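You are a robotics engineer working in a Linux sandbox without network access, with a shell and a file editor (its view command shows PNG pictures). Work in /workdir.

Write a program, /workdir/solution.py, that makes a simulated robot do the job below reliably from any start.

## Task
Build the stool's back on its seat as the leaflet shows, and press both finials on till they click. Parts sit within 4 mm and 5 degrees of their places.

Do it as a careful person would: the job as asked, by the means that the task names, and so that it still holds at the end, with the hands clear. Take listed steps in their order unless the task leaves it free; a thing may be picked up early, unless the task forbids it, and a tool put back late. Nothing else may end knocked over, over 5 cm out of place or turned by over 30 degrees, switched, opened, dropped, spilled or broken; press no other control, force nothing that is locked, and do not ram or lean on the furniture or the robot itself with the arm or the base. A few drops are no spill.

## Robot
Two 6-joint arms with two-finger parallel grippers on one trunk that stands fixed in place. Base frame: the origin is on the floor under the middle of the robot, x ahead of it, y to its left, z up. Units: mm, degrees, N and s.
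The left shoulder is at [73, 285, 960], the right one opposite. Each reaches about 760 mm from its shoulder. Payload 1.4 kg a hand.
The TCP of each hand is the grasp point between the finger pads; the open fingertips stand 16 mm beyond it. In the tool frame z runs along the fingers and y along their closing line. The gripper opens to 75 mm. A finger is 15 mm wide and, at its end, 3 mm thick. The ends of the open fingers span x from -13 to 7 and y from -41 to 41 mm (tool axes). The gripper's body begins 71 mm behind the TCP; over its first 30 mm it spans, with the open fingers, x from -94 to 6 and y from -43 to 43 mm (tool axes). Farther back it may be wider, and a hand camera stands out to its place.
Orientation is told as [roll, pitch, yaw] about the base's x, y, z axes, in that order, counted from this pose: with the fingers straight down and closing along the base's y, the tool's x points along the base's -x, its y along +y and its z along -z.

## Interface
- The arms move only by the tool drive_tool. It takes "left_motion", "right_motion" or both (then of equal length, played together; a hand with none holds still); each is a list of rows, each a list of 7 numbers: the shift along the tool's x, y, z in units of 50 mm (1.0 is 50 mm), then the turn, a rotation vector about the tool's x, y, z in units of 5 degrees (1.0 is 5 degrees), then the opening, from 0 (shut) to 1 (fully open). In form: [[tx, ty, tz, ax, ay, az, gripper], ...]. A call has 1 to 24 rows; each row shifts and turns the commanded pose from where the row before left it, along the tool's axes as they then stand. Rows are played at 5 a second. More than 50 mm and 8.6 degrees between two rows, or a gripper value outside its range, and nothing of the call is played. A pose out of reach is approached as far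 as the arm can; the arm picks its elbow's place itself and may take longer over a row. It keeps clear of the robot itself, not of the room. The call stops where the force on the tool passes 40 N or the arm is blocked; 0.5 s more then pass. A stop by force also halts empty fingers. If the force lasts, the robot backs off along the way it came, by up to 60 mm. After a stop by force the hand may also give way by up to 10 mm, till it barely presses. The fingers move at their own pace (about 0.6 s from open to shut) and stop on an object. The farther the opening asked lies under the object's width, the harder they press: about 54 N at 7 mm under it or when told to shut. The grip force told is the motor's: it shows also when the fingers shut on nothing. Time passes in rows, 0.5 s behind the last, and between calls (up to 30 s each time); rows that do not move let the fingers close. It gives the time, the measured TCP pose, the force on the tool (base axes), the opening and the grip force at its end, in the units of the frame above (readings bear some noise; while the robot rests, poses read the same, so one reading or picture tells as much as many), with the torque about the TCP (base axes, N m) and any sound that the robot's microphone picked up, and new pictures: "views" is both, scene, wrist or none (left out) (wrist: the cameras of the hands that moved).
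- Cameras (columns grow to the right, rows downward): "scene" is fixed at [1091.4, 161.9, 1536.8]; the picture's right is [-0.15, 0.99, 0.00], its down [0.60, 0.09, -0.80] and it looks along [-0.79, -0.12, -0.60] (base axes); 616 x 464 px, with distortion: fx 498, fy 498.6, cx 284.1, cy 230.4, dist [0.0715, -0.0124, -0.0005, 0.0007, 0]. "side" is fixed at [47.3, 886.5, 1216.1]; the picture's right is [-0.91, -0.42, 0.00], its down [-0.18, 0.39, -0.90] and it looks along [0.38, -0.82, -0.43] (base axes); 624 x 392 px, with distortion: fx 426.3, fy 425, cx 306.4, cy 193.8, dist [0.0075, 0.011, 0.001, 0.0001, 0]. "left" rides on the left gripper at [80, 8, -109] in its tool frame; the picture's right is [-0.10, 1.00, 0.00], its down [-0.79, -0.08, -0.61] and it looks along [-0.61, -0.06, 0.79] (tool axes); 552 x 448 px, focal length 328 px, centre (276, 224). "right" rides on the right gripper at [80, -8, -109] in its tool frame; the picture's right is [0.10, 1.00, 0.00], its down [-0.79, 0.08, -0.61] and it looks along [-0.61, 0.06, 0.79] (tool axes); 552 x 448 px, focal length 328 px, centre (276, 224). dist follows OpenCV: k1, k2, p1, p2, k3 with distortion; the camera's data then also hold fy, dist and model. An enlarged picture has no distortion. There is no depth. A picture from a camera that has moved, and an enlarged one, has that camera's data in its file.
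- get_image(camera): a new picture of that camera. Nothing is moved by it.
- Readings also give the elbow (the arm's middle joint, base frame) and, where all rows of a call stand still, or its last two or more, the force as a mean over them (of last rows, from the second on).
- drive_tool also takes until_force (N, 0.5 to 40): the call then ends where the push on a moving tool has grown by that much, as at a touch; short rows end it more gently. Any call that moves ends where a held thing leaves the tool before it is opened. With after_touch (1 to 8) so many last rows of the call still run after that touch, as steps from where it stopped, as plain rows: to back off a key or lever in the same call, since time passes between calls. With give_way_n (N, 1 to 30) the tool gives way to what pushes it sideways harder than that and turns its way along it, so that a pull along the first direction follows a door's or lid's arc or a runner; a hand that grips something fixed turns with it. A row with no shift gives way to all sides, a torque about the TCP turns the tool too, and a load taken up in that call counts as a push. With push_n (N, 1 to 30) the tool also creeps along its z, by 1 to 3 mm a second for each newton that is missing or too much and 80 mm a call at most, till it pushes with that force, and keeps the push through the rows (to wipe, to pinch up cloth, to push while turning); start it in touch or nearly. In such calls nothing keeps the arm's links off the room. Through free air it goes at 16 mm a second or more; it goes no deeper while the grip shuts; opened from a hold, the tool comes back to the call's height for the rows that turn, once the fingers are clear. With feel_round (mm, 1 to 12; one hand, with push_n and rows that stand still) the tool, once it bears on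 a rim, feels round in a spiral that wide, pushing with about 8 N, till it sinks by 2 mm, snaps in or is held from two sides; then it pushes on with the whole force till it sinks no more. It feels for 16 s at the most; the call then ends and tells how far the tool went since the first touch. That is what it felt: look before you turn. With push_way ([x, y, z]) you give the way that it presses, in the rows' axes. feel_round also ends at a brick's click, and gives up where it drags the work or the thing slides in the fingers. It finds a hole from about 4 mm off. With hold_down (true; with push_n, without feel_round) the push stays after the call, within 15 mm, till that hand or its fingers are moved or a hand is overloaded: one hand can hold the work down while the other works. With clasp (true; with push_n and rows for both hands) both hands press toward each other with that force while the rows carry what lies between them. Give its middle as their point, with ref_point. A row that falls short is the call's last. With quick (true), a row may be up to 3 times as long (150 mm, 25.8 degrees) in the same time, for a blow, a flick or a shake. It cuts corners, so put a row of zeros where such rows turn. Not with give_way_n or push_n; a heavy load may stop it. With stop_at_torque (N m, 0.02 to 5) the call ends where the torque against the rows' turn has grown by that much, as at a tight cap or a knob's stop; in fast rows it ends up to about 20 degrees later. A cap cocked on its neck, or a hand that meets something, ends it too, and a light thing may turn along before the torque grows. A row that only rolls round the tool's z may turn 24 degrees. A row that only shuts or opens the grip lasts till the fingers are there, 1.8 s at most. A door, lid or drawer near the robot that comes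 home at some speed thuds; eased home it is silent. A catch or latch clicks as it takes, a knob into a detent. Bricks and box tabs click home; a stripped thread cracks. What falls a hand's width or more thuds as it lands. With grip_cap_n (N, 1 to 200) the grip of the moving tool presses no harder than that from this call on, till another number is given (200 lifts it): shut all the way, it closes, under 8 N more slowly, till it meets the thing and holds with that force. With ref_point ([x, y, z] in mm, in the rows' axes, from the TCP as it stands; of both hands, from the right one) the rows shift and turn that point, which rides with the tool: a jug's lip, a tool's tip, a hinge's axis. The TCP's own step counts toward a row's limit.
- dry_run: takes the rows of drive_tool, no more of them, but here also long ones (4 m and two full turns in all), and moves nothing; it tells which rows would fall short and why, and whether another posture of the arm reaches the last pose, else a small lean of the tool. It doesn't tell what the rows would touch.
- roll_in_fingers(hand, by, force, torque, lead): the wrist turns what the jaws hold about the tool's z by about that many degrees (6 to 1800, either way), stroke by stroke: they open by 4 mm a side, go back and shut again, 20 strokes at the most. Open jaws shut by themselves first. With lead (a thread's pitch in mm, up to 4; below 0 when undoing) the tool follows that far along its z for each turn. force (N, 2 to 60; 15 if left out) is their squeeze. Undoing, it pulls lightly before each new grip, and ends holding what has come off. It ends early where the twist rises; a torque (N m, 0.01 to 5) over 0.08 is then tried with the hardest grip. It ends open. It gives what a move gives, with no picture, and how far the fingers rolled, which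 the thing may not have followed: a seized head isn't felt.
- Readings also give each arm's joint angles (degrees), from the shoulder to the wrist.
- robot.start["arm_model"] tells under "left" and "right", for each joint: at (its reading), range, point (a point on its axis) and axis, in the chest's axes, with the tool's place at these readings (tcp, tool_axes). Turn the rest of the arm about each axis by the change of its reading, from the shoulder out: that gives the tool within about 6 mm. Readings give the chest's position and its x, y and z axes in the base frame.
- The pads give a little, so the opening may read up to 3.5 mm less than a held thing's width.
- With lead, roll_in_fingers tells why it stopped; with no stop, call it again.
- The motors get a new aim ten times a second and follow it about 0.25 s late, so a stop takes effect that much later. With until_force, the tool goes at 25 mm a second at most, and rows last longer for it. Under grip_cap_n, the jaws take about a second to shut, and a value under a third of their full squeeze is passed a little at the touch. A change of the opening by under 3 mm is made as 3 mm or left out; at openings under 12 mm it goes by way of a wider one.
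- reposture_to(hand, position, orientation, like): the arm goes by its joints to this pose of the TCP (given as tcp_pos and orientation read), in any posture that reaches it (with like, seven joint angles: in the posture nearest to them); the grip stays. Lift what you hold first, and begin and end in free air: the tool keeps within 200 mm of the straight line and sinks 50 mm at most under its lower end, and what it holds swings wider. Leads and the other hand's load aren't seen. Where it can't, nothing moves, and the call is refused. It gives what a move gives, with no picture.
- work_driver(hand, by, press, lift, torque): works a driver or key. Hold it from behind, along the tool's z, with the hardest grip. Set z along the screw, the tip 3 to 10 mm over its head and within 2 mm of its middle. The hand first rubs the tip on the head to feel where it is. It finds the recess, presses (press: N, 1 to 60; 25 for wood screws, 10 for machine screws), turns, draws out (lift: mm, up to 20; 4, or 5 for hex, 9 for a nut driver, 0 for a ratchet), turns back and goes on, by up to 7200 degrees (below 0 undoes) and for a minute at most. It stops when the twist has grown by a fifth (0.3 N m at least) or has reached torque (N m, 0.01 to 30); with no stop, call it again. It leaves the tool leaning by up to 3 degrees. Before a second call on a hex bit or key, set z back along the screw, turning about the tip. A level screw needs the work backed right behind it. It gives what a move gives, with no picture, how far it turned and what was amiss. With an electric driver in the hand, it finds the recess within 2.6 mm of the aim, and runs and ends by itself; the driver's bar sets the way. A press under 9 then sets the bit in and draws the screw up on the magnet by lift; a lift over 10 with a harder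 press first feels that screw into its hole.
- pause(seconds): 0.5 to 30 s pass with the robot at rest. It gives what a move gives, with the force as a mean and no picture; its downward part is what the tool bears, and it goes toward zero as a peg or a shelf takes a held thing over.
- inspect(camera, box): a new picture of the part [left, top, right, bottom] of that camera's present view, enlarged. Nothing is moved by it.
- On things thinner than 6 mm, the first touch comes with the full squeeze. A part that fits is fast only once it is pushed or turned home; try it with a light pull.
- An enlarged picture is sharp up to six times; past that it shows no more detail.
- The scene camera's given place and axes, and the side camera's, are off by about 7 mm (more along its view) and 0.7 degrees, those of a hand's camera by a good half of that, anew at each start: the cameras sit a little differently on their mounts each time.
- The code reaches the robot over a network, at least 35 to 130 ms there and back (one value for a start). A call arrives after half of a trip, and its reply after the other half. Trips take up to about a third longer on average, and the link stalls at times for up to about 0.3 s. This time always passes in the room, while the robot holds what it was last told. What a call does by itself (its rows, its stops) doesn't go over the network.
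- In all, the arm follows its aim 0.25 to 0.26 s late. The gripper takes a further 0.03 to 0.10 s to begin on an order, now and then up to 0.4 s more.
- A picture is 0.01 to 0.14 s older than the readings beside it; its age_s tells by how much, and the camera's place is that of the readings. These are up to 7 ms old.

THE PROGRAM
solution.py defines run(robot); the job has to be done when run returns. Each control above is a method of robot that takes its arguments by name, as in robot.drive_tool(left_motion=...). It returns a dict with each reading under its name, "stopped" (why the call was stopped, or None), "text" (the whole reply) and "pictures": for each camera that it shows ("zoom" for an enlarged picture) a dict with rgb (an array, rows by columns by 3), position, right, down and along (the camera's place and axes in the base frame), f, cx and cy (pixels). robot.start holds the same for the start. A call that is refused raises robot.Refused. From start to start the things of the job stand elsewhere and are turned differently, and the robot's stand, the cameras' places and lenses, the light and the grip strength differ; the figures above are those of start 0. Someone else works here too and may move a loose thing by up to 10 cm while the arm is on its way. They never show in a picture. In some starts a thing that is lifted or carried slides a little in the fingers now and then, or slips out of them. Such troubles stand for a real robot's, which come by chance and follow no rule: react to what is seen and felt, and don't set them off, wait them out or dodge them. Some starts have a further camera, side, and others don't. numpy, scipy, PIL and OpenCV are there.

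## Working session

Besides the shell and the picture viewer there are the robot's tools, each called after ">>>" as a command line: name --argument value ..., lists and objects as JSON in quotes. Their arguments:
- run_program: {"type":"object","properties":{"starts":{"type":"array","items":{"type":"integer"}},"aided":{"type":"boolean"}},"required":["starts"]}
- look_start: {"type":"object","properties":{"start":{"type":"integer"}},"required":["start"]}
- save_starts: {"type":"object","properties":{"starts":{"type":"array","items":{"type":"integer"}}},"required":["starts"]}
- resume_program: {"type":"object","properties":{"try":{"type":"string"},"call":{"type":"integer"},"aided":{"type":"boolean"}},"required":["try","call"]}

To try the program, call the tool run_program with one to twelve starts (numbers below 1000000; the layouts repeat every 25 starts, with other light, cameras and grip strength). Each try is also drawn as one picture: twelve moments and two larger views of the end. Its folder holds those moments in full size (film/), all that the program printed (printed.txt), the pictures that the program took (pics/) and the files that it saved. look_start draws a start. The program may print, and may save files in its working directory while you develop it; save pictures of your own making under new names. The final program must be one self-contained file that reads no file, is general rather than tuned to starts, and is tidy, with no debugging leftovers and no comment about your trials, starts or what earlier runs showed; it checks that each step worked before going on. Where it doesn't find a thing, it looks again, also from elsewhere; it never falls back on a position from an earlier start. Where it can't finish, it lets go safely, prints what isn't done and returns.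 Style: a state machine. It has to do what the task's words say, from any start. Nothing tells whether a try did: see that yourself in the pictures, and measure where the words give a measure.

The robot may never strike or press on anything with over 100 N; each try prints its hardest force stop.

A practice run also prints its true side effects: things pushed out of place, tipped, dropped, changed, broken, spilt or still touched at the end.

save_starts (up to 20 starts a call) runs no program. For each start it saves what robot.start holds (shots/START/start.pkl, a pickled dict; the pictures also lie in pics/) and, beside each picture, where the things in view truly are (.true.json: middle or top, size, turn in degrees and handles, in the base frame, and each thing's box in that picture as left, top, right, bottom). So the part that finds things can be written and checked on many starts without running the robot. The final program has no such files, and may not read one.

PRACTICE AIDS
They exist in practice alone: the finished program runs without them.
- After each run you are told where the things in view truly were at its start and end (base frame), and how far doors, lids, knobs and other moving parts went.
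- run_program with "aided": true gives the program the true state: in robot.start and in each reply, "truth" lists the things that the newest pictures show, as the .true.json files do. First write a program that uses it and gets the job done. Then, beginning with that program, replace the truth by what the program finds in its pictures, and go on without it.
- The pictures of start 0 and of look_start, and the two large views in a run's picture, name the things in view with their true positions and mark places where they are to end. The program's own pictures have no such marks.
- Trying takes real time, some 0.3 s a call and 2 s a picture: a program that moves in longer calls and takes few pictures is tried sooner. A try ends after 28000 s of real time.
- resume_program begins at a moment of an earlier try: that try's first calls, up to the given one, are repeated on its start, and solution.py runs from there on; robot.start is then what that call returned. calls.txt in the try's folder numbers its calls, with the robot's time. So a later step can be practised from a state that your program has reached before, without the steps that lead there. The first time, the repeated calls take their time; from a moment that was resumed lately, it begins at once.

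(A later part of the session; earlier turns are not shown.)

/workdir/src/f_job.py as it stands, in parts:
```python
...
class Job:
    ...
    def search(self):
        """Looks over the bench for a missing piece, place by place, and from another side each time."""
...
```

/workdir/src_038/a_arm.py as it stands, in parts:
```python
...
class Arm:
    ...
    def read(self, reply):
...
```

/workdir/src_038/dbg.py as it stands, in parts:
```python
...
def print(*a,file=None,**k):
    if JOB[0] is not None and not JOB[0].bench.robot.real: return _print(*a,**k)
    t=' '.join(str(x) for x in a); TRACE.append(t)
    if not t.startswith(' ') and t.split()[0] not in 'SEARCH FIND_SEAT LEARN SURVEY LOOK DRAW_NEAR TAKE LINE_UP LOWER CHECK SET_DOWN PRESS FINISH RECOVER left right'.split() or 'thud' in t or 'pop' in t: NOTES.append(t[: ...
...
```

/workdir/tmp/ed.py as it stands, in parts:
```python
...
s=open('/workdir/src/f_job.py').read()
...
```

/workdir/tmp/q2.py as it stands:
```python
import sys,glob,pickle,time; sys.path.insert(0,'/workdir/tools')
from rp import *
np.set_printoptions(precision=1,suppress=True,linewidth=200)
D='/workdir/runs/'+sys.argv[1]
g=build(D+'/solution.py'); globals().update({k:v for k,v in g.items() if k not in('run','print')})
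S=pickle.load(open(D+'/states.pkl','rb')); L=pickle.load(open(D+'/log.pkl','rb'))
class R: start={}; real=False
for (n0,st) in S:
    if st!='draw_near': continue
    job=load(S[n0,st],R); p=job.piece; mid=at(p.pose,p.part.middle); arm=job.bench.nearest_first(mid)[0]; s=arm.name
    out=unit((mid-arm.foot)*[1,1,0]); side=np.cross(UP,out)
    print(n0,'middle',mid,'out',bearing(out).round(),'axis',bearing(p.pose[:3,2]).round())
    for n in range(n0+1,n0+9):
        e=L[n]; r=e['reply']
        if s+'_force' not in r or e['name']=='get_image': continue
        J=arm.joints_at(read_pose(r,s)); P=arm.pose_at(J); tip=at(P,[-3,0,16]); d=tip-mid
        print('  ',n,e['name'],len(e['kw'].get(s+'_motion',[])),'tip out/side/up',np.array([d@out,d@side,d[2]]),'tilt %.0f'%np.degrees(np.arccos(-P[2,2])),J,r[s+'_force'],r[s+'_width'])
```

>>> run_program --starts '[520,545,570,509,501,502,503,504,505,506,507,508]'

```text
start 520: the program ran to its end; ended at 1264 s after 559 calls; force stops 0; side effects: none; picture: runs/039_start520/film.png
truly, at the start (base frame, mm): back post middle [575.0, -290.0, 842.0], turned -90.0 degrees; spindle middle [505.0, -150.0, 827.0], turned -90.0 degrees; spindle middle [435.0, -220.0, 827.0], turned -90.0 degrees; spindle middle [505.0, -220.0, 827.0], turned -90.0 degrees; spindle middle [505.0, -290.0, 827.0], turned -90.0 degrees; spindle middle [575.0, -220.0, 827.0], turned -90.0 degrees; spindle middle [435.0, -150.0, 827.0], turned -90.0 degrees; back post middle [575.0, -150.0, 842.0], turned -90.0 degrees; back rail middle [436.0, 493.0, 756.0], turned 69.0 degrees; ball finial middle [736.0, -256.0, 754.0], turned 121.0 degrees; ball finial middle [366.0, -336.0, 754.0], turned -136.0 degrees; stool seat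 middle [458.0, 100.0, 754.0], turned -90.0 degrees
truly, at the end (base frame, mm): back post middle [500.0, -22.0, 845.0], turned -83.0 degrees; spindle middle [580.0, 78.0, 830.0], turned -53.0 degrees; spindle middle [565.0, 164.0, 830.0], turned -37.0 degrees; spindle middle [580.0, 122.0, 830.0], turned -69.0 degrees; spindle middle [537.0, 1.0, 830.0], turned -38.0 degrees; spindle middle [565.0, 36.0, 830.0], turned -56.0 degrees; spindle middle [537.0, 199.0, 830.0], turned -44.0 degrees; back post middle [500.0, 223.0, 845.0], turned -81.0 degrees; back rail middle [539.0, 100.0, 914.0], turned -90.0 degrees; ball finial middle [500.0, -22.0, 949.0], turned -122.0 degrees; ball finial middle [500.0, 222.0, 949.0], turned -107.0 degrees; stool seat middle [458.0, 100.0, 754.0], turned -90.0 degrees
INJECTED spindle no. 3 | the rail is not seen in front of the hand | the rail is not seen in front of the hand | the rail is not seen in front of the hand | END #559 t=1264 placed 11

start 545: the program ran to its end; ended at 1105 s after 463 calls; force stops 0; side effects: none; picture: runs/039_start545/film.png
truly, at the start (base frame, mm): back post middle [575.0, -290.0, 842.0], turned -90.0 degrees; spindle middle [505.0, -150.0, 827.0], turned -90.0 degrees; spindle middle [435.0, -220.0, 827.0], turned -90.0 degrees; spindle middle [505.0, -220.0, 827.0], turned -90.0 degrees; spindle middle [505.0, -290.0, 827.0], turned -90.0 degrees; spindle middle [575.0, -220.0, 827.0], turned -90.0 degrees; spindle middle [435.0, -150.0, 827.0], turned -90.0 degrees; back post middle [575.0, -150.0, 842.0], turned -90.0 degrees; back rail middle [436.0, 493.0, 756.0], turned 69.0 degrees; ball finial middle [736.0, -256.0, 754.0], turned 121.0 degrees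; ball finial middle [366.0, -336.0, 754.0], turned -136.0 degrees; stool seat middle [458.0, 100.0, 754.0], turned -90.0 degrees
truly, at the end (base frame, mm): back post middle [500.0, -22.0, 845.0], turned -73.0 degrees; spindle middle [565.0, 36.0, 830.0], turned -65.0 degrees; spindle middle [565.0, 164.0, 830.0], turned -38.0 degrees; spindle middle [580.0, 78.0, 830.0], turned -47.0 degrees; spindle middle [580.0, 122.0, 830.0], turned -61.0 degrees; spindle middle [537.0, 1.0, 830.0], turned -46.0 degrees; spindle middle [537.0, 199.0, 830.0], turned -46.0 degrees; back post middle [500.0, 222.0, 845.0], turned -89.0 degrees; back rail middle [539.0, 100.0, 914.0], turned -90.0 degrees; ball finial middle [772.0, -183.0, 754.0], turned -99.0 degrees; ball finial middle [366.0, -336.0, 754.0], turned -136.0 degrees; stool seat middle [457.0, 100.0, 754.0], turned -90.0 degrees
INJECTED spindle no. 7 | the finial was not gripped | the finial is out of reach | the finial is out of reach | the finial is out of reach | the finial is out of reach | the finial is out of reach | the finial is out of reach | the finial is out of reach | the finial is out of reach | the finial is out of reach | the finial is out of reach | the finial is out of reach | GIVE_UP #459 t=1084  | not done: left finial, right finial | END #463 t=1105 placed 9

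start 570: the program ran to its end; ended at 1202 s after 524 calls; force stops 0; side effects: none; picture: runs/039_start570/film.png
truly, at the start (base frame, mm): back post middle [575.0, -290.0, 842.0], turned -90.0 degrees; spindle middle [505.0, -150.0, 827.0], turned -90.0 degrees; spindle middle [435.0, -220.0, 827.0], turned -90.0 degrees; spindle middle [505.0, -220.0, 827.0], turned -90.0 degrees; spindle middle [505.0, -290.0, 827.0], turned -90.0 degrees; spindle middle [575.0, -220.0, 827.0], turned -90.0 degrees; spindle middle [435.0, -150.0, 827.0], turned -90.0 degrees; back post middle [575.0, -150.0, 842.0], turned -90.0 degrees; back rail middle [436.0, 493.0, 756.0], turned 69.0 degrees; ball finial middle [736.0, -256.0, 754.0], turned 121.0 degrees; ball finial middle [366.0, -336.0, 754.0], turned -136.0 degrees; stool seat middle [458.0, 100.0, 754.0], turned -90.0 degrees
truly, at the end (base frame, mm): back post middle [500.0, -22.0, 845.0], turned -83.0 degrees; spindle middle [565.0, 36.0, 830.0], turned -66.0 degrees; spindle middle [565.0, 164.0, 830.0], turned -38.0 degrees; spindle middle [580.0, 78.0, 830.0], turned -47.0 degrees; spindle middle [580.0, 122.0, 830.0], turned -31.0 degrees; spindle middle [537.0, 1.0, 830.0], turned -68.0 degrees; spindle middle [537.0, 199.0, 830.0], turned -45.0 degrees; back post middle [500.0, 223.0, 845.0], turned -42.0 degrees; back rail middle [539.0, 100.0, 914.0], turned -90.0 degrees; ball finial middle [500.0, 223.0, 949.0], turned -152.0 degrees; ball finial middle [500.0, -22.0, 949.0], turned -157.0 degrees; stool seat middle [458.0, 100.0, 754.0], turned -90.0 degrees
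INJECTED post no. 1 | INJECTED post no. 2 | END #524 t=1202 placed 11

start 509: the program ran to its end; ended at 999 s after 465 calls; force stops 0; side effects: none; picture: runs/039_start509/film.png
truly, at the start (base frame, mm): back post middle [525.0, -290.0, 842.0], turned -90.0 degrees; spindle middle [455.0, -150.0, 827.0], turned -90.0 degrees; spindle middle [385.0, -220.0, 827.0], turned -90.0 degrees; spindle middle [455.0, -220.0, 827.0], turned -90.0 degrees; spindle middle [455.0, -290.0, 827.0], turned -90.0 degrees; spindle middle [525.0, -220.0, 827.0], turned -90.0 degrees; spindle middle [385.0, -150.0, 827.0], turned -90.0 degrees; back post middle [525.0, -150.0, 842.0], turned -90.0 degrees; back rail middle [388.0, 466.0, 756.0], turned -97.0 degrees; ball finial middle [603.0, -206.0, 754.0], turned 69.0 degrees; ball finial middle [603.0, -381.0, 754.0], turned 15.0 degrees; stool seat middle [408.0, 100.0, 754.0], turned -90.0 degrees
truly, at the end (base frame, mm): back post middle [450.0, -22.0, 845.0], turned -72.0 degrees; spindle middle [530.0, 122.0, 830.0], turned -14.0 degrees; spindle middle [530.0, 78.0, 830.0], turned -25.0 degrees; spindle middle [487.0, 1.0, 830.0], turned -91.0 degrees; spindle middle [515.0, 164.0, 830.0], turned -7.0 degrees; spindle middle [515.0, 36.0, 830.0], turned -86.0 degrees; spindle middle [487.0, 199.0, 830.0], turned -51.0 degrees; back post middle [450.0, 222.0, 845.0], turned -96.0 degrees; back rail middle [489.0, 100.0, 914.0], turned -90.0 degrees; ball finial middle [450.0, 222.0, 949.0], turned -47.0 degrees; ball finial middle [450.0, -22.0, 949.0], turned -71.0 degrees; stool seat middle [408.0, 100.0, 754.0], turned -90.0 degrees; leaflet middle [699.0, 505.0, 873.0],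 turned -103.0 degrees
INJECTED spindle no. 8 | the right finial does not go in | END #465 t=999 placed 11

start 501: the program ran to its end; ended at 1029 s after 469 calls; force stops 0; side effects: none; picture: runs/039_start501/film.png
truly, at the start (base frame, mm): back post middle [575.0, -390.0, 842.0], turned -90.0 degrees; spindle middle [505.0, -250.0, 827.0], turned -90.0 degrees; spindle middle [435.0, -320.0, 827.0], turned -90.0 degrees; spindle middle [505.0, -320.0, 827.0], turned -90.0 degrees; spindle middle [505.0, -390.0, 827.0], turned -90.0 degrees; spindle middle [575.0, -320.0, 827.0], turned -90.0 degrees; spindle middle [435.0, -250.0, 827.0], turned -90.0 degrees; back post middle [575.0, -250.0, 842.0], turned -90.0 degrees; back rail middle [453.0, 358.0, 756.0], turned 3.0 degrees; ball finial middle [535.0, -198.0, 754.0], turned 47.0 degrees; ball finial middle [303.0, -199.0, 754.0], turned -33.0 degrees; stool seat middle [458.0, 0.0, 754.0], turned -90.0 degrees
truly, at the end (base frame, mm): back post middle [500.0, -122.0, 845.0], turned -77.0 degrees; spindle middle [580.0, -22.0, 830.0], turned -45.0 degrees; spindle middle [537.0, 99.0, 830.0], turned -30.0 degrees; spindle middle [580.0, 22.0, 830.0], turned -15.0 degrees; spindle middle [537.0, -99.0, 830.0], turned -75.0 degrees; spindle middle [565.0, -64.0, 830.0], turned -51.0 degrees; spindle middle [565.0, 64.0, 830.0], turned -16.0 degrees; back post middle [500.0, 122.0, 845.0], turned -81.0 degrees; back rail middle [539.0, 0.0, 914.0], turned -90.0 degrees; ball finial middle [500.0, -122.0, 949.0], turned 71.0 degrees; ball finial middle [500.0, 122.0, 949.0], turned 73.0 degrees
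INJECTED spindle no. 5 | INJECTED post no. 2 | END #469 t=1029 placed 11

start 502: the program ran to its end; ended at 1121 s after 512 calls; force stops 0; side effects: none; picture: runs/039_start502/film.png
truly, at the start (base frame, mm): back post middle [525.0, -290.0, 842.0], turned -90.0 degrees; spindle middle [455.0, -150.0, 827.0], turned -90.0 degrees; spindle middle [385.0, -220.0, 827.0], turned -90.0 degrees; spindle middle [455.0, -220.0, 827.0], turned -90.0 degrees; spindle middle [455.0, -290.0, 827.0], turned -90.0 degrees; spindle middle [525.0, -220.0, 827.0], turned -90.0 degrees; spindle middle [385.0, -150.0, 827.0], turned -90.0 degrees; back post middle [525.0, -150.0, 842.0], turned -90.0 degrees; back rail middle [452.0, 400.0, 756.0], turned -1.0 degrees; ball finial middle [372.0, -104.0, 754.0], turned 152.0 degrees; ball finial middle [368.0, -387.0, 754.0], turned 148.0 degrees; stool seat middle [408.0, 100.0, 754.0], turned -90.0 degrees
truly, at the end (base frame, mm): back post middle [449.0, 222.0, 845.0], turned -97.0 degrees; spindle middle [515.0, 36.0, 830.0], turned -120.0 degrees; spindle middle [515.0, 164.0, 830.0], turned -53.0 degrees; spindle middle [530.0, 122.0, 830.0], turned -24.0 degrees; spindle middle [487.0, 199.0, 830.0], turned -37.0 degrees; spindle middle [530.0, 78.0, 830.0], turned -46.0 degrees; spindle middle [488.0, 1.0, 830.0], turned -59.0 degrees; back post middle [450.0, -23.0, 845.0], turned -83.0 degrees; back rail middle [489.0, 100.0, 914.0], turned -90.0 degrees; ball finial middle [450.0, -23.0, 949.0], turned 102.0 degrees; ball finial middle [450.0, 222.0, 949.0], turned -72.0 degrees; stool seat middle [408.0, 100.0, 754.0], turned -90.0 degrees
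INJECTED spindle no. 5 | INJECTED post no. 2 | the left finial does not go in | END #512 t=1121 placed 11

start 503: the program ran to its end; ended at 1181 s after 521 calls; force stops 0; side effects: none; picture: runs/039_start503/film.png
truly, at the start (base frame, mm): back post middle [575.0, -390.0, 842.0], turned -90.0 degrees; spindle middle [505.0, -250.0, 827.0], turned -90.0 degrees; spindle middle [435.0, -320.0, 827.0], turned -90.0 degrees; spindle middle [505.0, -320.0, 827.0], turned -90.0 degrees; spindle middle [505.0, -390.0, 827.0], turned -90.0 degrees; spindle middle [575.0, -320.0, 827.0], turned -90.0 degrees; spindle middle [435.0, -250.0, 827.0], turned -90.0 degrees; back post middle [575.0, -250.0, 842.0], turned -90.0 degrees; back rail middle [472.0, 368.0, 756.0], turned -50.0 degrees; ball finial middle [486.0, -494.0, 754.0], turned -106.0 degrees; ball finial middle [329.0, -254.0, 754.0], turned 154.0 degrees; stool seat middle [458.0, 0.0, 754.0], turned -90.0 degrees
truly, at the end (base frame, mm): back post middle [500.0, -122.0, 845.0], turned -56.0 degrees; spindle middle [580.0, -22.0, 830.0], turned 32.0 degrees; spindle middle [565.0, -64.0, 830.0], turned -34.0 degrees; spindle middle [565.0, 64.0, 830.0], turned -77.0 degrees; spindle middle [537.0, 99.0, 830.0], turned -55.0 degrees; spindle middle [580.0, 22.0, 830.0], turned -35.0 degrees; spindle middle [537.0, -99.0, 830.0], turned -57.0 degrees; back post middle [500.0, 122.0, 845.0], turned -99.0 degrees; back rail middle [539.0, 0.0, 914.0], turned -90.0 degrees; ball finial middle [500.0, -123.0, 949.0], turned -159.0 degrees; ball finial middle [500.0, 123.0, 949.0], turned -119.0 degrees
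INJECTED spindle no. 5 | INJECTED spindle no. 3 | the finial is not seen in front of the hand | the finial is not seen in front of the hand | END #521 t=1181 placed 11

start 504: the program ran to its end; ended at 1107 s after 480 calls; force stops 0; side effects: none; picture: runs/039_start504/film.png
truly, at the start (base frame, mm): back post middle [575.0, -290.0, 842.0], turned -90.0 degrees; spindle middle [505.0, -150.0, 827.0], turned -90.0 degrees; spindle middle [435.0, -220.0, 827.0], turned -90.0 degrees; spindle middle [505.0, -220.0, 827.0], turned -90.0 degrees; spindle middle [505.0, -290.0, 827.0], turned -90.0 degrees; spindle middle [575.0, -220.0, 827.0], turned -90.0 degrees; spindle middle [435.0, -150.0, 827.0], turned -90.0 degrees; back post middle [575.0, -150.0, 842.0], turned -90.0 degrees; back rail middle [440.0, 503.0, 756.0], turned -49.0 degrees; ball finial middle [444.0, -101.0, 754.0], turned 126.0 degrees; ball finial middle [336.0, -176.0, 754.0], turned 83.0 degrees; stool seat middle [458.0, 100.0, 754.0], turned -90.0 degrees
truly, at the end (base frame, mm): back post middle [500.0, -22.0, 845.0], turned -75.0 degrees; spindle middle [565.0, 36.0, 830.0], turned -77.0 degrees; spindle middle [580.0, 122.0, 830.0], turned -34.0 degrees; spindle middle [580.0, 78.0, 830.0], turned -47.0 degrees; spindle middle [565.0, 164.0, 830.0], turned -38.0 degrees; spindle middle [537.0, 1.0, 830.0], turned -69.0 degrees; spindle middle [537.0, 199.0, 830.0], turned -66.0 degrees; back post middle [500.0, 222.0, 845.0], turned -88.0 degrees; back rail middle [539.0, 100.0, 914.0], turned -90.0 degrees; ball finial middle [500.0, -22.0, 949.0], turned 148.0 degrees; ball finial middle [500.0, 222.0, 949.0], turned -94.0 degrees;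 stool seat middle [458.0, 100.0, 754.0], turned -90.0 degrees
STOPPED 348 stopped in row 9 (left hand): the held thing left the tool; the commanded pose is now the measured | the left arm was stopped in row 9 (left hand): the held thing left the tool; the commanded pose is now the mea | END #480 t=1107 placed 11

start 505: the program ran to its end; ended at 1225 s after 529 calls; force stops 0; side effects: none; picture: runs/039_start505/film.png
truly, at the start (base frame, mm): back post middle [475.0, -340.0, 842.0], turned -90.0 degrees; spindle middle [405.0, -200.0, 827.0], turned -90.0 degrees; spindle middle [335.0, -270.0, 827.0], turned -90.0 degrees; spindle middle [405.0, -270.0, 827.0], turned -90.0 degrees; spindle middle [405.0, -340.0, 827.0], turned -90.0 degrees; spindle middle [475.0, -270.0, 827.0], turned -90.0 degrees; spindle middle [335.0, -200.0, 827.0], turned -90.0 degrees; back post middle [475.0, -200.0, 842.0], turned -90.0 degrees; back rail middle [430.0, 371.0, 756.0], turned -36.0 degrees; ball finial middle [557.0, -10.0, 754.0], turned 156.0 degrees; ball finial middle [210.0, -198.0, 754.0], turned -105.0 degrees; stool seat middle [358.0, 50.0, 754.0], turned -90.0 degrees
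truly, at the end (base frame, mm): back post middle [400.0, -72.0, 845.0], turned -81.0 degrees; spindle middle [437.0, 149.0, 830.0], turned -45.0 degrees; spindle middle [465.0, 114.0, 830.0], turned -47.0 degrees; spindle middle [480.0, 72.0, 830.0], turned -46.0 degrees; spindle middle [465.0, -14.0, 830.0], turned -34.0 degrees; spindle middle [480.0, 28.0, 830.0], turned -33.0 degrees; spindle middle [437.0, -49.0, 830.0], turned -117.0 degrees; back post middle [400.0, 172.0, 845.0], turned -111.0 degrees; back rail middle [439.0, 50.0, 914.0], turned -90.0 degrees; ball finial middle [400.0, -72.0, 949.0], turned -158.0 degrees; ball finial middle [400.0, 172.0, 949.0], turned 81.0 degrees; stool seat middle [358.0, 50.0, 754.0], turned -90.0 degrees; leaflet middle [721.0, 444.0, 873.0], turned -87.0 degrees
INJECTED spindle no. 6 | INJECTED spindle no. 3 | the left finial does not go in | END #529 t=1225 placed 11

start 506: the program ran to its end; ended at 1751 s after 720 calls; force stops 0; side effects: none; picture: runs/039_start506/film.png
truly, at the start (base frame, mm): back post middle [525.0, -340.0, 842.0], turned -90.0 degrees; spindle middle [455.0, -200.0, 827.0], turned -90.0 degrees; spindle middle [385.0, -270.0, 827.0], turned -90.0 degrees; spindle middle [455.0, -270.0, 827.0], turned -90.0 degrees; spindle middle [455.0, -340.0, 827.0], turned -90.0 degrees; spindle middle [525.0, -270.0, 827.0], turned -90.0 degrees; spindle middle [385.0, -200.0, 827.0], turned -90.0 degrees; back post middle [525.0, -200.0, 842.0], turned -90.0 degrees; back rail middle [493.0, 378.0, 756.0], turned 119.0 degrees; ball finial middle [509.0, -430.0, 754.0], turned 25.0 degrees; ball finial middle [338.0, -332.0, 754.0], turned -116.0 degrees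; stool seat middle [408.0, 50.0, 754.0], turned -90.0 degrees
truly, at the end (base frame, mm): back post middle [450.0, -72.0, 845.0], turned -75.0 degrees; spindle middle [531.0, 72.0, 830.0], turned -14.0 degrees; spindle middle [531.0, 28.0, 830.0], turned -16.0 degrees; spindle middle [516.0, -14.0, 830.0], turned -55.0 degrees; spindle middle [488.0, 149.0, 830.0], turned -44.0 degrees; spindle middle [488.0, -49.0, 830.0], turned -60.0 degrees; spindle middle [516.0, 114.0, 830.0], turned 12.0 degrees; back post middle [450.0, 173.0, 845.0], turned -89.0 degrees; back rail middle [489.0, 50.0, 914.0], turned -90.0 degrees; ball finial middle [450.0, 173.0, 949.0], turned -34.0 degrees; ball finial middle [450.0, -72.0, 949.0], turned 17.0 degrees; stool seat middle [408.0, 50.0, 754.0], turned -90.0 degrees
the finial is not seen in front of the hand | the hand does not get to the finial | the hand does not get to the finial | the hand does not get to the finial | the finial is not where it was | the finial has turned in the fingers | the finial is not where it was | the right arm cannot reach the place | the finial cannot be put there as it is held | the finial cannot be put there as it is held | END #720 t=1751 placed 11

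start 507: the program ran to its end; ended at 1135 s after 505 calls; force stops 0; side effects: none; picture: runs/039_start507/film.png
truly, at the start (base frame, mm): back post middle [525.0, -290.0, 842.0], turned -90.0 degrees; spindle middle [455.0, -150.0, 827.0], turned -90.0 degrees; spindle middle [385.0, -220.0, 827.0], turned -90.0 degrees; spindle middle [455.0, -220.0, 827.0], turned -90.0 degrees; spindle middle [455.0, -290.0, 827.0], turned -90.0 degrees; spindle middle [525.0, -220.0, 827.0], turned -90.0 degrees; spindle middle [385.0, -150.0, 827.0], turned -90.0 degrees; back post middle [525.0, -150.0, 842.0], turned -90.0 degrees; back rail middle [392.0, 428.0, 756.0], turned 172.0 degrees; ball finial middle [470.0, -417.0, 754.0], turned -144.0 degrees; ball finial middle [620.0, -3.0, 754.0], turned 55.0 degrees; stool seat middle [408.0, 100.0, 754.0], turned -90.0 degrees
truly, at the end (base frame, mm): back post middle [450.0, -22.0, 845.0], turned -55.0 degrees; spindle middle [487.0, 1.0, 830.0], turned -77.0 degrees; spindle middle [515.0, 164.0, 830.0], turned -82.0 degrees; spindle middle [530.0, 122.0, 830.0], turned -32.0 degrees; spindle middle [515.0, 36.0, 830.0], turned -79.0 degrees; spindle middle [530.0, 78.0, 830.0], turned -38.0 degrees; spindle middle [487.0, 199.0, 830.0], turned -50.0 degrees; back post middle [450.0, 222.0, 845.0], turned -96.0 degrees; back rail middle [489.0, 100.0, 914.0], turned -90.0 degrees; ball finial middle [450.0, -22.0, 949.0], turned -116.0 degrees; ball finial middle [450.0, 222.0, 949.0], turned -4.0 degrees; stool seat middle [407.0, 100.0, 754.0], turned -90.0 degrees
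INJECTED spindle no. 5 | INJECTED spindle no. 6 | the right finial does not go in | END #505 t=1134 placed 11

start 508: the program ran to its end; ended at 2046 s after 859 calls; force stops 0; side effects: none; picture: runs/039_start508/film.png
truly, at the start (base frame, mm): back post middle [625.0, -440.0, 842.0], turned -90.0 degrees; spindle middle [555.0, -300.0, 827.0], turned -90.0 degrees; spindle middle [485.0, -370.0, 827.0], turned -90.0 degrees; spindle middle [555.0, -370.0, 827.0], turned -90.0 degrees; spindle middle [555.0, -440.0, 827.0], turned -90.0 degrees; spindle middle [625.0, -370.0, 827.0], turned -90.0 degrees; spindle middle [485.0, -300.0, 827.0], turned -90.0 degrees; back post middle [625.0, -300.0, 842.0], turned -90.0 degrees; back rail middle [487.0, 306.0, 756.0], turned 130.0 degrees; ball finial middle [436.0, -314.0, 754.0], turned 160.0 degrees; ball finial middle [336.0, -304.0, 754.0], turned 57.0 degrees; stool seat middle [508.0, -50.0, 754.0], turned -90.0 degrees
truly, at the end (base frame, mm): back post middle [550.0, -172.0, 845.0], turned -80.0 degrees; spindle middle [630.0, -28.0, 830.0], turned -26.0 degrees; spindle middle [615.0, 14.0, 830.0], turned -28.0 degrees; spindle middle [587.0, -149.0, 830.0], turned -45.0 degrees; spindle middle [630.0, -72.0, 830.0], turned -25.0 degrees; spindle middle [615.0, -114.0, 830.0], turned -1.0 degrees; spindle middle [587.0, 49.0, 830.0], turned -59.0 degrees; back post middle [550.0, 72.0, 845.0], turned -48.0 degrees; back rail middle [589.0, -50.0, 914.0], turned -90.0 degrees; ball finial middle [550.0, -173.0, 949.0], turned 139.0 degrees; ball finial middle [550.0, 72.0, 949.0], turned -129.0 degrees
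INJECTED spindle no. 7 | the hand does not get to the finial | the right finial cannot be lined up | the right finial cannot be lined up | the right finial cannot be lined up | the right finial cannot be lined up | the right finial cannot be lined up | the right finial cannot be lined up | SHORT 698 right row 11 (row 11: the arm can't take that pose from this posture; short by 3.0 mm and 0.0 degree | the finial is not where it was | END #859 t=2046 placed 11
```

```bash
cd /workdir; for s in 545 520 570; do echo == $s; awk '/DRAW_NEAR/&&!f{f=1} f' runs/039_start$s/trace.txt | grep -v -E "RECOVER|tie|out of reach" | head -34 | cut -c1-170; done; python tmp/q2.py 039_start545 | cut -c1-170 | head -42
```

```text
== 545
DRAW_NEAR #337 t=698 
   approach right 2 miss [-1.4 -1.9  0. ] bias [ 0.2  0.7 -1.2  0.3  0.  -0.1]
LOOK #344 t=733 
   fit finial #350 r [ 239.4 -368.6  -28. ] moved [-4.2 -1.3  0. ] lean 0.0@0 yaw -0.5 q 0.36
   fit finial #350 r [ 241.3 -363.2  -28. ] moved [-3.6 -0.5  0. ] lean 0.0@0 yaw -0.3 q 0.25
TAKE #350 t=743 right finial no. 10 at [ 236.7 -368.9  -13. ] cost 53 tilt 48 head 34 -> (array([-55., -35.,  15.]), 79)
   fit finial #353 r [ 236.1 -347.1  -19.4] moved [ 1.2  0.3 -2.2] lean 79.0@-85 yaw -85.2 q 0.89
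   approach right 3 miss [-1.  -0.5 -0.6] bias [ 0.3  0.7 -1.4  0.6  0.1 -0.1]
   grip 8 w 0.0 F [-8.1  0.2  1.9]
the finial was not gripped
LOOK #361 t=789 
   fit finial #367 r [ 207.4 -386.4  -28. ] moved [0. 0. 0.] lean 0.0@0 yaw 0.0 q 0.00
   fit finial #367 r [ 213.8 -393.6  -28. ] moved [0. 0. 0.] lean 0.0@0 yaw 0.0 q 0.00
LOOK #367 t=796 
   fit finial #373 r [ 299.8 -289.5  -17.2] moved [-0.9 -0.8  0. ] lean 79.0@0 yaw -0.7 q 0.94
   fit finial #373 r [ 299.2 -290.9  -17.2] moved [-0.6 -0.7  0. ] lean 79.0@-2 yaw -2.4 q 0.90
DRAW_NEAR #373 t=815 
LOOK #376 t=832 
   fit finial #382 r [ 299.2 -285.3  -17.2] moved [ 0.6 -0.2  0. ] lean 79.0@-8 yaw -8.9 q 0.93
   fit finial #382 r [ 298.  -289.   -17.2] moved [-1.1 -0.1  0. ] lean 79.0@-9 yaw -9.1 q 0.94
DRAW_NEAR #382 t=842 
LOOK #385 t=860 
   fit finial #391 r [ 297.8 -287.8  -17.2] moved [-1.8 -0.5  0. ] lean 79.0@-2 yaw -2.4 q 0.87
   fit finial #391 r [ 302.6 -287.   -17.2] moved [-1.4 -0.7  0. ] lean 79.0@-3 yaw -3.2 q 0.93
DRAW_NEAR #391 t=867 
LOOK #394 t=886 
   fit finial #399 r [ 297.2 -291.4  -17.2] moved [-0.3 -1.6  0. ] lean 79.0@0 yaw -0.4 q 0.90
DRAW_NEAR #399 t=896 
LOOK #402 t=911 
   fit finial #407 r [ 296.7 -288.7  -17.2] moved [-1.7 -0.8  0. ] lean 79.0@-3 yaw -3.2 q 0.93
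DRAW_NEAR #407 t=920 
LOOK #410 t=937 
   fit finial #416 r [ 298.4 -288.8  -17.2] moved [-1.7 -0.2  0. ] lean 79.0@-2 yaw -2.1 q 0.95
   fit finial #416 r [ 299.6 -287.1  -17.2] moved [-0.8 -0.3  0. ] lean 79.0@-2 yaw -3.0 q 0.90
== 520
DRAW_NEAR #451 t=958 
   approach right 1 miss [-2.8  0.8  0.1] bias [-0.1  0.5 -0.9  0.2 -0.1  0. ]
LOOK #457 t=988 
   fit finial #463 r [ 258.1 -349.5  -17.2] moved [-1. -0.  0.] lean 79.0@-71 yaw -71.9 q 0.94
   fit finial #463 r [ 254.8 -350.3  -17.2] moved [-0.7 -0.8  0. ] lean 79.0@-70 yaw -70.4 q 0.93
DRAW_NEAR #463 t=998 
   approach right 1 miss [-2.2  0.2  0.4] bias [-0.   0.4 -0.7  0.  -0.  -0. ]
LOOK #469 t=1029 
   fit finial #475 r [ 246.9 -349.1  -17.2] moved [-1.3 -0.   0. ] lean 79.0@-86 yaw -86.1 q 0.94
   fit finial #475 r [ 246.1 -350.   -17.2] moved [-0.7 -1.2  0. ] lean 79.0@-86 yaw -86.5 q 0.86
TAKE #475 t=1040 right finial no. 11 at [ 248.3 -370.6  -13. ] cost 59 tilt 48 head 33 -> (array([-55., -35.,  15.]), 79)
   fit finial #478 r [ 247.4 -348.1  -20.2] moved [ 0.6  1.  -3. ] lean 79.0@-86 yaw -86.1 q 0.90
   approach right 3 miss [-1.5 -0.1 -0.1] bias [-0.   2.1 -3.9  1.8 -0.  -0. ]
   grip 8 w 38.9 F [-8.6 -0.1  2.1]
   grip 200 w 38.0 F [-8.2 -0.1  2. ]
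SET_DOWN #485 t=1076 
   release: off [ 2.3 11.2  7.6] lean 79.6@-119 yaw -121.2 F [-1.6 -3.7  0.3] w 38.6
LOOK #492 t=1094 
   fit finial #500 l [-31.9 -11.3  10.8] moved [-1.1 -1.4  0. ] lean 79.0@-118 yaw -118.7 q 0.93
   fit finial #500 l [-32.1 -13.5  10.8] moved [0.7 0.7 0. ] lean 79.0@-119 yaw -119.9 q 0.92
TAKE #500 t=1109 left finial no. 11 at [-42.3 -30.2  15. ] cost 28 tilt -19 head -118 -> (array([ -92., -100.,   22.]), 0)
   fit finial #503 l [-35.5 -12.2  11.3] moved [-3.6 -0.9  0.5] lean 79.0@-118 yaw -118.7 q 0.92
   approach left 3 miss [-0.6 -1.2  0.8] bias [-0.4  0.2 -0.  -0.2  0.1  0. ]
   grip 8 w 29.0 F [-1.4  0.3  2. ]
   grip 200 w 28.1 F [-2.   0.9  2.5]
SET_DOWN #510 t=1144 
   release: off [1.1 1.5 3.8] lean 0.4@-128 yaw -37.6 F [ 0.6 -0.2 -2.2] w 29.0
LOOK #517 t=1162 
   fit finial #523 l [-88.9 -96.2   0. ] moved [-0.4 -0.5  0. ] lean 0.0@0 yaw 0.1 q 0.86
   fit finial #523 l [ -90.4 -100.     0. ] moved [-0.3 -0.6  0. ] lean 0.0@0 yaw 0.4 q 0.85
TAKE #523 t=1173 right finial no. 11 at [-88.9 -96.2  22. ] cost 8 tilt 30 head 45 -> right finial
   fit finial #528 r [-89.3 -93.2   1.7] moved [-0.4  2.9  1.7] lean 0.0@0 yaw 0.1 q 0.78
   approach right 3 miss [-0.3  0.4 -0.3] bias [-0.4  0.2 -0.7  0.3 -0.3 -0.4]
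   grip 8 w 29.0 F [-3.  -3.1  1.2]
== 570
DRAW_NEAR #354 t=753 
   approach right 2 miss [-2.  -2.1  0.1] bias [ 0.2  1.  -2.2  1.   0.1 -0.1]
LOOK #361 t=790 
   fit finial #367 r [ 253.2 -345.9  -17.2] moved [-1.8  0.3  0. ] lean 79.0@-80 yaw -80.5 q 0.94
   fit finial #367 r [ 249.9 -350.1  -17.2] moved [-2.  -1.9  0. ] lean 79.0@-82 yaw -82.2 q 0.94
TAKE #367 t=799 right finial no. 10 at [ 256.8 -367.2  -13. ] cost 58 tilt 48 head 27 -> (array([-55., -35.,  15.]), 79)
   fit finial #370 r [ 250.8 -347.6  -19.1] moved [-2.4 -1.7 -1.9] lean 79.0@-80 yaw -80.5 q 0.93
   approach right 3 miss [-0.2  0.1  0.6] bias [ 0.2  1.6 -3.1  1.6  0.2 -0. ]
   grip 8 w 38.1 F [-8.  -0.1  2. ]
   grip 200 w 37.0 F [-7.9 -0.3  3.2]
SET_DOWN #377 t=837 
   release: off [-3.1  3.2  7.8] lean 78.8@-119 yaw -167.5 F [-1.4 -3.3  0.1] w 37.2
LOOK #383 t=852 
   fit finial #391 l [-33.1 -23.   10.8] moved [-0.6 -0.2  0. ] lean 79.0@-109 yaw -109.2 q 0.92
   fit finial #391 l [-35.6 -24.7  10.8] moved [-0.6  0.2  0. ] lean 79.0@-106 yaw -106.6 q 0.93
TAKE #391 t=867 right finial no. 10 at [-41.8 -45.4  15. ] cost 26 tilt 48 head 73 -> (array([ -92., -100.,   22.]), 0)
   fit finial #396 r [-35.8 -18.8  12.6] moved [-0.1  6.   1.8] lean 79.0@-106 yaw -106.6 q 0.88
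   approach right 3 miss [-0.5 -0.3  0.5] bias [-0.   0.3 -1.1  0.6  0.2 -0.2]
   grip 8 w 28.6 F [-3.3 -3.   1.9]
   grip 200 w 28.1 F [-3.  -2.6  1.8]
SET_DOWN #403 t=912 
   release: off [-3.6  5.3  5.9] lean 1.0@-77 yaw 135.5 F [ 0.   0.1 -0.8] w 28.6
LOOK #409 t=927 
   fit finial #418 l [-90.9 -99.1  -0. ] moved [-0.5 -0.8  0. ] lean 0.0@0 yaw 0.6 q 0.87
   fit finial #418 l [ -91.7 -101.9    0. ] moved [-0.4  0.3  0. ] lean 0.0@0 yaw -0.0 q 0.82
TAKE #418 t=944 left finial no. 10 at [-90.9 -99.1  22. ] cost 6 tilt 20 head -44 -> left finial
   fit finial #421 l [ -91.1 -101.2    3. ] moved [-0.2 -2.1  3. ] lean 0.0@0 yaw 0.6 q 0.82
   approach left 2 miss [ 0.5 -0.1 -1. ] bias [-0.1 -0.3  0.  -0.1 -0.1  0. ]
   grip 8 w 28.9 F [-3.1  3.7  1. ]
   grip 200 w 28.2 F [-2.7  3.3  1.1]
LINE_UP #427 t=972 
   fit group #433 l [-1.   0.2 -0.8] moved [-0.9 -0.  -0.8] lean 0.2@-79 yaw -0.0 q 0.85
   fit group #433 l [0.3 0.5 0.3] moved [0.3 0.5 0.3] lean 0.0@0 yaw 0.0 q 0.76
   fit group #433 r [0.4 0.1 1.3] moved [ 0.5 -0.4  1.1] lean 0.1@0 yaw -0.3 q 0.83
337 middle [ 278.8 -366.5  -13. ] out 2.0 axis -59.0
   338 drive_tool 20 tip out/side/up [37.6 -0.7 36.3] tilt 61 [-1.  76.5 51.7 -5.7 85.7 89. ] [-9.8, -0.1, 2.6] 0.0
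   339 pause 0 tip out/side/up [41.  -1.2 43. ] tilt 62 [-1.  76.4 51.3 -6.4 85.7 89.2] [-8.4, -0.5, 2.8] 0.0
   340 drive_tool 13 tip out/side/up [42.2 -1.3 20.7] tilt 62 [-0.9 80.2 48.9 -7.8 85.9 89.4] [-8.6, -0.1, 3.6] 0.0
   341 drive_tool 14 tip out/side/up [42.6  0.1 19.5] tilt 62 [-0.8 80.5 48.8 -8.2 86.  89.6] [-8.9, -1.1, 2.9] 0.0
   342 drive_tool 11 tip out/side/up [46.6  0.1  5.2] tilt 63 [-0.8 84.3 45.4 -9.8 85.9 89.5] [-9.1, 0.2, 5.5] 0.0
   343 drive_tool 17 tip out/side/up [12.2 -1.4  9.2] tilt 65 [ -1.1  74.7  68.  -25.2  86.   89.4] [7.1, -1.7, -2.7] 0.0
   344 drive_tool 13 tip out/side/up [12.7 -2.  46.7] tilt 65 [ -1.1  68.7  70.4 -21.1  86.2  89.5] [6.7, -0.5, -3.4] 0.0
   345 drive_tool 13 tip out/side/up [-63.5  -9.7  84. ] tilt 36 [-0.6 63.4 42.8 41.1 84.1 23.1] [0.3, -0.4, -1.5] 75.0
373 middle [ 321.4 -289.8  -13. ] out 8.0 axis -1.0
   374 pause 0 tip out/side/up [-121.8  -19.4  116. ] tilt 37 [ 14.   57.2  50.5  40.  102.5 -50. ] [-4.7, -1.4, 0.3] 75.0
   375 drive_tool 3 tip out/side/up [-121.7  -19.5  116. ] tilt 37 [ 13.9  57.3  50.4  40.  102.5 -50. ] [-3.8, -1.0, -0.3] 75.0
   376 drive_tool 11 tip out/side/up [-152.5  -13.4  152.2] tilt 37 [ 14.9  47.2  60.5  40.6 103.  -48.7] [7.3, 2.1, 0.6] 75.0
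   377 drive_tool 15 tip out/side/up [-205.5   90.1  181. ] tilt 30 [ 21.1  45.5  50.1  61.8 105.1  42.1] [1.3, -0.5, -2.1] 75.0
   378 pause 0 tip out/side/up [-205.7   90.5  181.3] tilt 30 [ 21.1  45.5  50.   62.1 105.2  42.8] [1.0, -0.6, -2.5] 75.0
   380 drive_tool 12 tip out/side/up [-181.1  -27.1  148.8] tilt 37 [  8.5  38.1  74.6  33.2  89.9 -29.6] [6.9, 1.9, 0.7] 75.0
   381 pause 0 tip out/side/up [-180.3  -27.1  149.1] tilt 37 [  8.5  38.1  74.5  33.2  89.7 -30.1] [5.8, 0.8, -0.6] 75.0
382 middle [ 319.4 -292.5  -13. ] out 8.0 axis -9.0
   383 pause 0 tip out/side/up [-178.2  -26.   150.2] tilt 37 [  8.5  37.9  74.5  33.2  89.7 -30.1] [4.2, 2.0, 1.0] 75.0
   384 drive_tool 3 tip out/side/up [-178.3  -26.   150.3] tilt 37 [  8.5  37.9  74.6  33.2  89.7 -30.1] [3.6, 0.5, 0.4] 75.0
   385 drive_tool 11 tip out/side/up [-209.8  -26.3  188.2] tilt 37 [  8.4  29.3  79.6  36.9  89.8 -30.2] [5.2, 2.1, 0.4] 75.0
   386 drive_tool 7 tip out/side/up [-113.2   18.4   82.1] tilt 40 [ 14.6  60.7  49.6  34.8 102.6  -2.9] [-9.2, -2.4, -0.3] 75.0
   387 pause 0 tip out/side/up [-111.7   18.3   83.9] tilt 40 [ 14.7  60.6  49.7  34.3 102.9  -2.5] [-9.9, -2.7, 0.2] 75.0
   389 drive_tool 5 tip out/side/up [-104.8   26.   119.1] tilt 40 [ 16.9  64.4  35.2  45.6 105.2 -18.5] [-9.5, -3.6, -0.8] 75.0
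   390 pause 0 tip out/side/up [-106.5   25.2  118.4] tilt 40 [ 16.9  64.5  35.1  46.1 105.3 -19. ] [-10.5, -3.0, -0.8] 75.0
391 middle [ 324.1 -288.2  -13. ] out 8.0 axis -3.0
   392 pause 0 tip out/side/up [-111.4   23.1  118.2] tilt 40 [ 17.   64.4  35.3  45.9 105.3 -18.9] [-6.9, -3.1, 1.0] 75.0
   393 drive_tool 3 tip out/side/up [-111.2   23.2  118.1] tilt 40 [ 17.   64.4  35.3  45.8 105.3 -19. ] [-7.4, -2.4, 0.4] 75.0
   394 drive_tool 11 tip out/side/up [-141.9   29.9  150.7] tilt 40 [ 18.1  52.6  50.   43.6 105.7 -17.7] [8.3, 2.8, 0.0] 75.0
   395 drive_tool 13 tip out/side/up [-450.7 -117.8  297.8] tilt 34 [-12.1 -12.5 100.2  61.4  90.3  -0.3] [3.4, 0.1, 2.1] 75.0
   396 pause 0 tip out/side/up [-451.4 -116.7  296.9] tilt 34 [-12.2 -12.6 100.3  61.5  90.1  -0. ] [2.7, -0.1, 1.9] 75.0
   397 drive_tool 12 tip out/side/up [-145.6  -46.9  151.5] tilt 38 [  1.7  52.6  47.5  47.5  74.9 -21.7] [-9.7, -0.1, -2.3] 75.0
   398 pause 0 tip out/side/up [-143.6  -46.9  154. ] tilt 38 [  1.7  52.7  47.2  47.4  74.7 -22. ] [-10.2, -0.1, -1.7] 75.0
399 middle [ 318.8 -291.5  -13. ] out 8.0 axis -0.0
   400 pause 0 tip out/side/up [-136.5  -44.4  154.3] tilt 39 [  1.8  52.8  46.9  47.3  74.6 -22.1] [-8.4, -0.5, -0.5] 75.0
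   401 drive_tool 3 tip out/side/up [-136.4  -44.3  154.3] tilt 39 [  1.8  52.9  46.9  47.3  74.6 -22.1] [-6.7, 0.0, -1.3] 75.0
   402 drive_tool 11 tip out/side/up [-167.5  -56.2  188.7] tilt 38 [  0.1  44.   54.5  49.2  73.9 -23.4] [9.0, -0.2, 2.3] 75.0
   403 drive_tool 11 tip out/side/up [-444.2 -113.8  297.3] tilt 34 [-12.1 -12.8 100.5  61.3  89.4  -0.4] [2.4, 0.4, 1.6] 75.0
   404 pause 0 tip out/side/up [-445.  -114.7  296.9] tilt 34 [-12.3 -12.8 100.6  61.3  89.4  -0.1] [2.5, 0.1, 2.6] 75.0
   405 drive_tool 12 tip out/side/up [-154.6  -14.   148.2] tilt 35 [ 6.7 49.  53.8 45.8 85.9 -2.4] [-9.6, -1.6, -1.3] 75.0
   406 pause 0 tip out/side/up [-152.5  -14.1  149.4] tilt 35 [ 6.7 49.1 53.5 45.7 86.  -2.4] [-8.7, -0.7, -1.3] 75.0
407 middle [ 318.3 -289.9  -13. ] out 8.0 axis -3.0Traceback (most recent call last):
  File "/workdir/tmp/q2.py", line 14, in <module>
    e=L[n]; r=e['reply']
      ~^^^
IndexError: list index out of range
```

```bash
cd /workdir; python - <<'E'
import glob,re,numpy as np
rows=[]
for f in sorted(glob.glob('runs/03[0-9]_start*/trace.txt')):
    L=open(f).read().split('\n')
    for i,l in enumerate(L):
        m=re.match(r'TAKE #(\d+) t=\d+ (\w+) finial no. \d+ at \[(.*?)\] cost (\d+) tilt (-?\d+) head (-?\d+)',l)
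        if not m: continue
        blk=[]
        for k in L[i+1:]:
            if re.match('[A-Z_]+ #',k): break
            blk.append(k)
        t=' '.join(blk); mm=re.search(r'lean ([\d.]+)@(-?\d+)',t)
        if not mm or float(mm.group(1))<35 or 'grip 8' not in t: continue
        a=abs((int(m.group(6))+90-int(mm.group(2))+90)%180-90)
        w=[float(x) for x in re.findall(r'grip \d+ w ([\d.]+)',t)]
        rows.append((a,w,'not gripped' in t or 'left the tool' in t,f[5:17],int(m.group(1)),int(m.group(4)),int(m.group(5)),m.group(3)))
A=np.array([r[0] for r in rows]); F=np.array([r[2] for r in rows])
for lo,hi in((0,20),(20,40),(40,60),(60,75),(75,91)): s=(A>=lo)&(A<hi); print(lo,hi,s.sum(),F[s].sum())
for r in rows:
    if r[2] or r[0]<60: print(r)
E
```

```text
0 20 5 1
20 40 5 3
40 60 12 0
60 75 7 0
75 91 106 0
(42, [37.2, 28.1], False, '034_start226', 70, 49, 4, '  78.6 -205.4  -13. ')
(54, [28.6, 28.1], False, '034_start230', 70, 55, -23, '-143.7 -249.9  -13. ')
(27, [0.0], True, '034_start231', 353, 57, 5, ' -66.3 -384.4  -13. ')
(53, [28.9, 28.1], False, '034_start236', 320, 50, 49, ' 250.9 -211.4  -13. ')
(6, [37.8, 37.3], False, '034_start245', 339, 53, 48, ' 253.8 -431.1  -13. ')
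(42, [28.8, 28.2], False, '034_start246', 391, 49, 20, ' -65.7 -292.3  -13. ')
(42, [28.6, 28.1], False, '034_start247', 470, 49, 4, '-114.9 -202.8  -13. ')
(5, [35.2], True, '034_start270', 323, 68, 55, ' 284.2 -365.1  -13. ')
(42, [37.0, 28.0], False, '036_start321', 393, 52, 5, ' -65.  -292.6  -13. ')
(42, [28.9, 28.3], False, '038_start322', 398, 50, 4, '-115.4 -202.2  -13. ')
(55, [29.0, 28.1], False, '038_start370', 350, 54, 50, ' 241.3 -369.1  -13. ')
(29, [0.0], True, '038_start395', 348, 53, 48, ' 244.4 -371.7  -13. ')
(18, [38.6, 38.0], False, '038_start395', 377, 61, 42, ' 242.5 -363.6  -13. ')
(55, [28.3, 27.6], False, '038_start420', 343, 54, 51, ' 247.3 -366.7  -13. ')
(29, [38.2, 37.4], False, '038_start445', 346, 53, 45, ' 237.5 -367.5  -13. ')
(55, [28.9, 28.2], False, '039_start501', 70, 47, 5, '  78.8 -205.   -13. ')
(54, [28.8, 28.2], False, '039_start502', 427, 48, 4, ' -29.6 -210.1  -13. ')
(54, [29.2, 28.3], False, '039_start505', 94, 60, -23, '-147.4 -247.9  -13. ')
(3, [38.0, 36.8], False, '039_start508', 353, 54, 46, ' -67.7 -273.4  -13. ')
(29, [38.9, 38.0], False, '039_start520', 475, 59, 48, ' 248.3 -370.6  -13. ')
(29, [0.0], True, '039_start545', 350, 53, 48, ' 236.7 -368.9  -13. ')
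(17, [38.1, 37.0], False, '039_start570', 367, 58, 48, ' 256.8 -367.2  -13. ')
```

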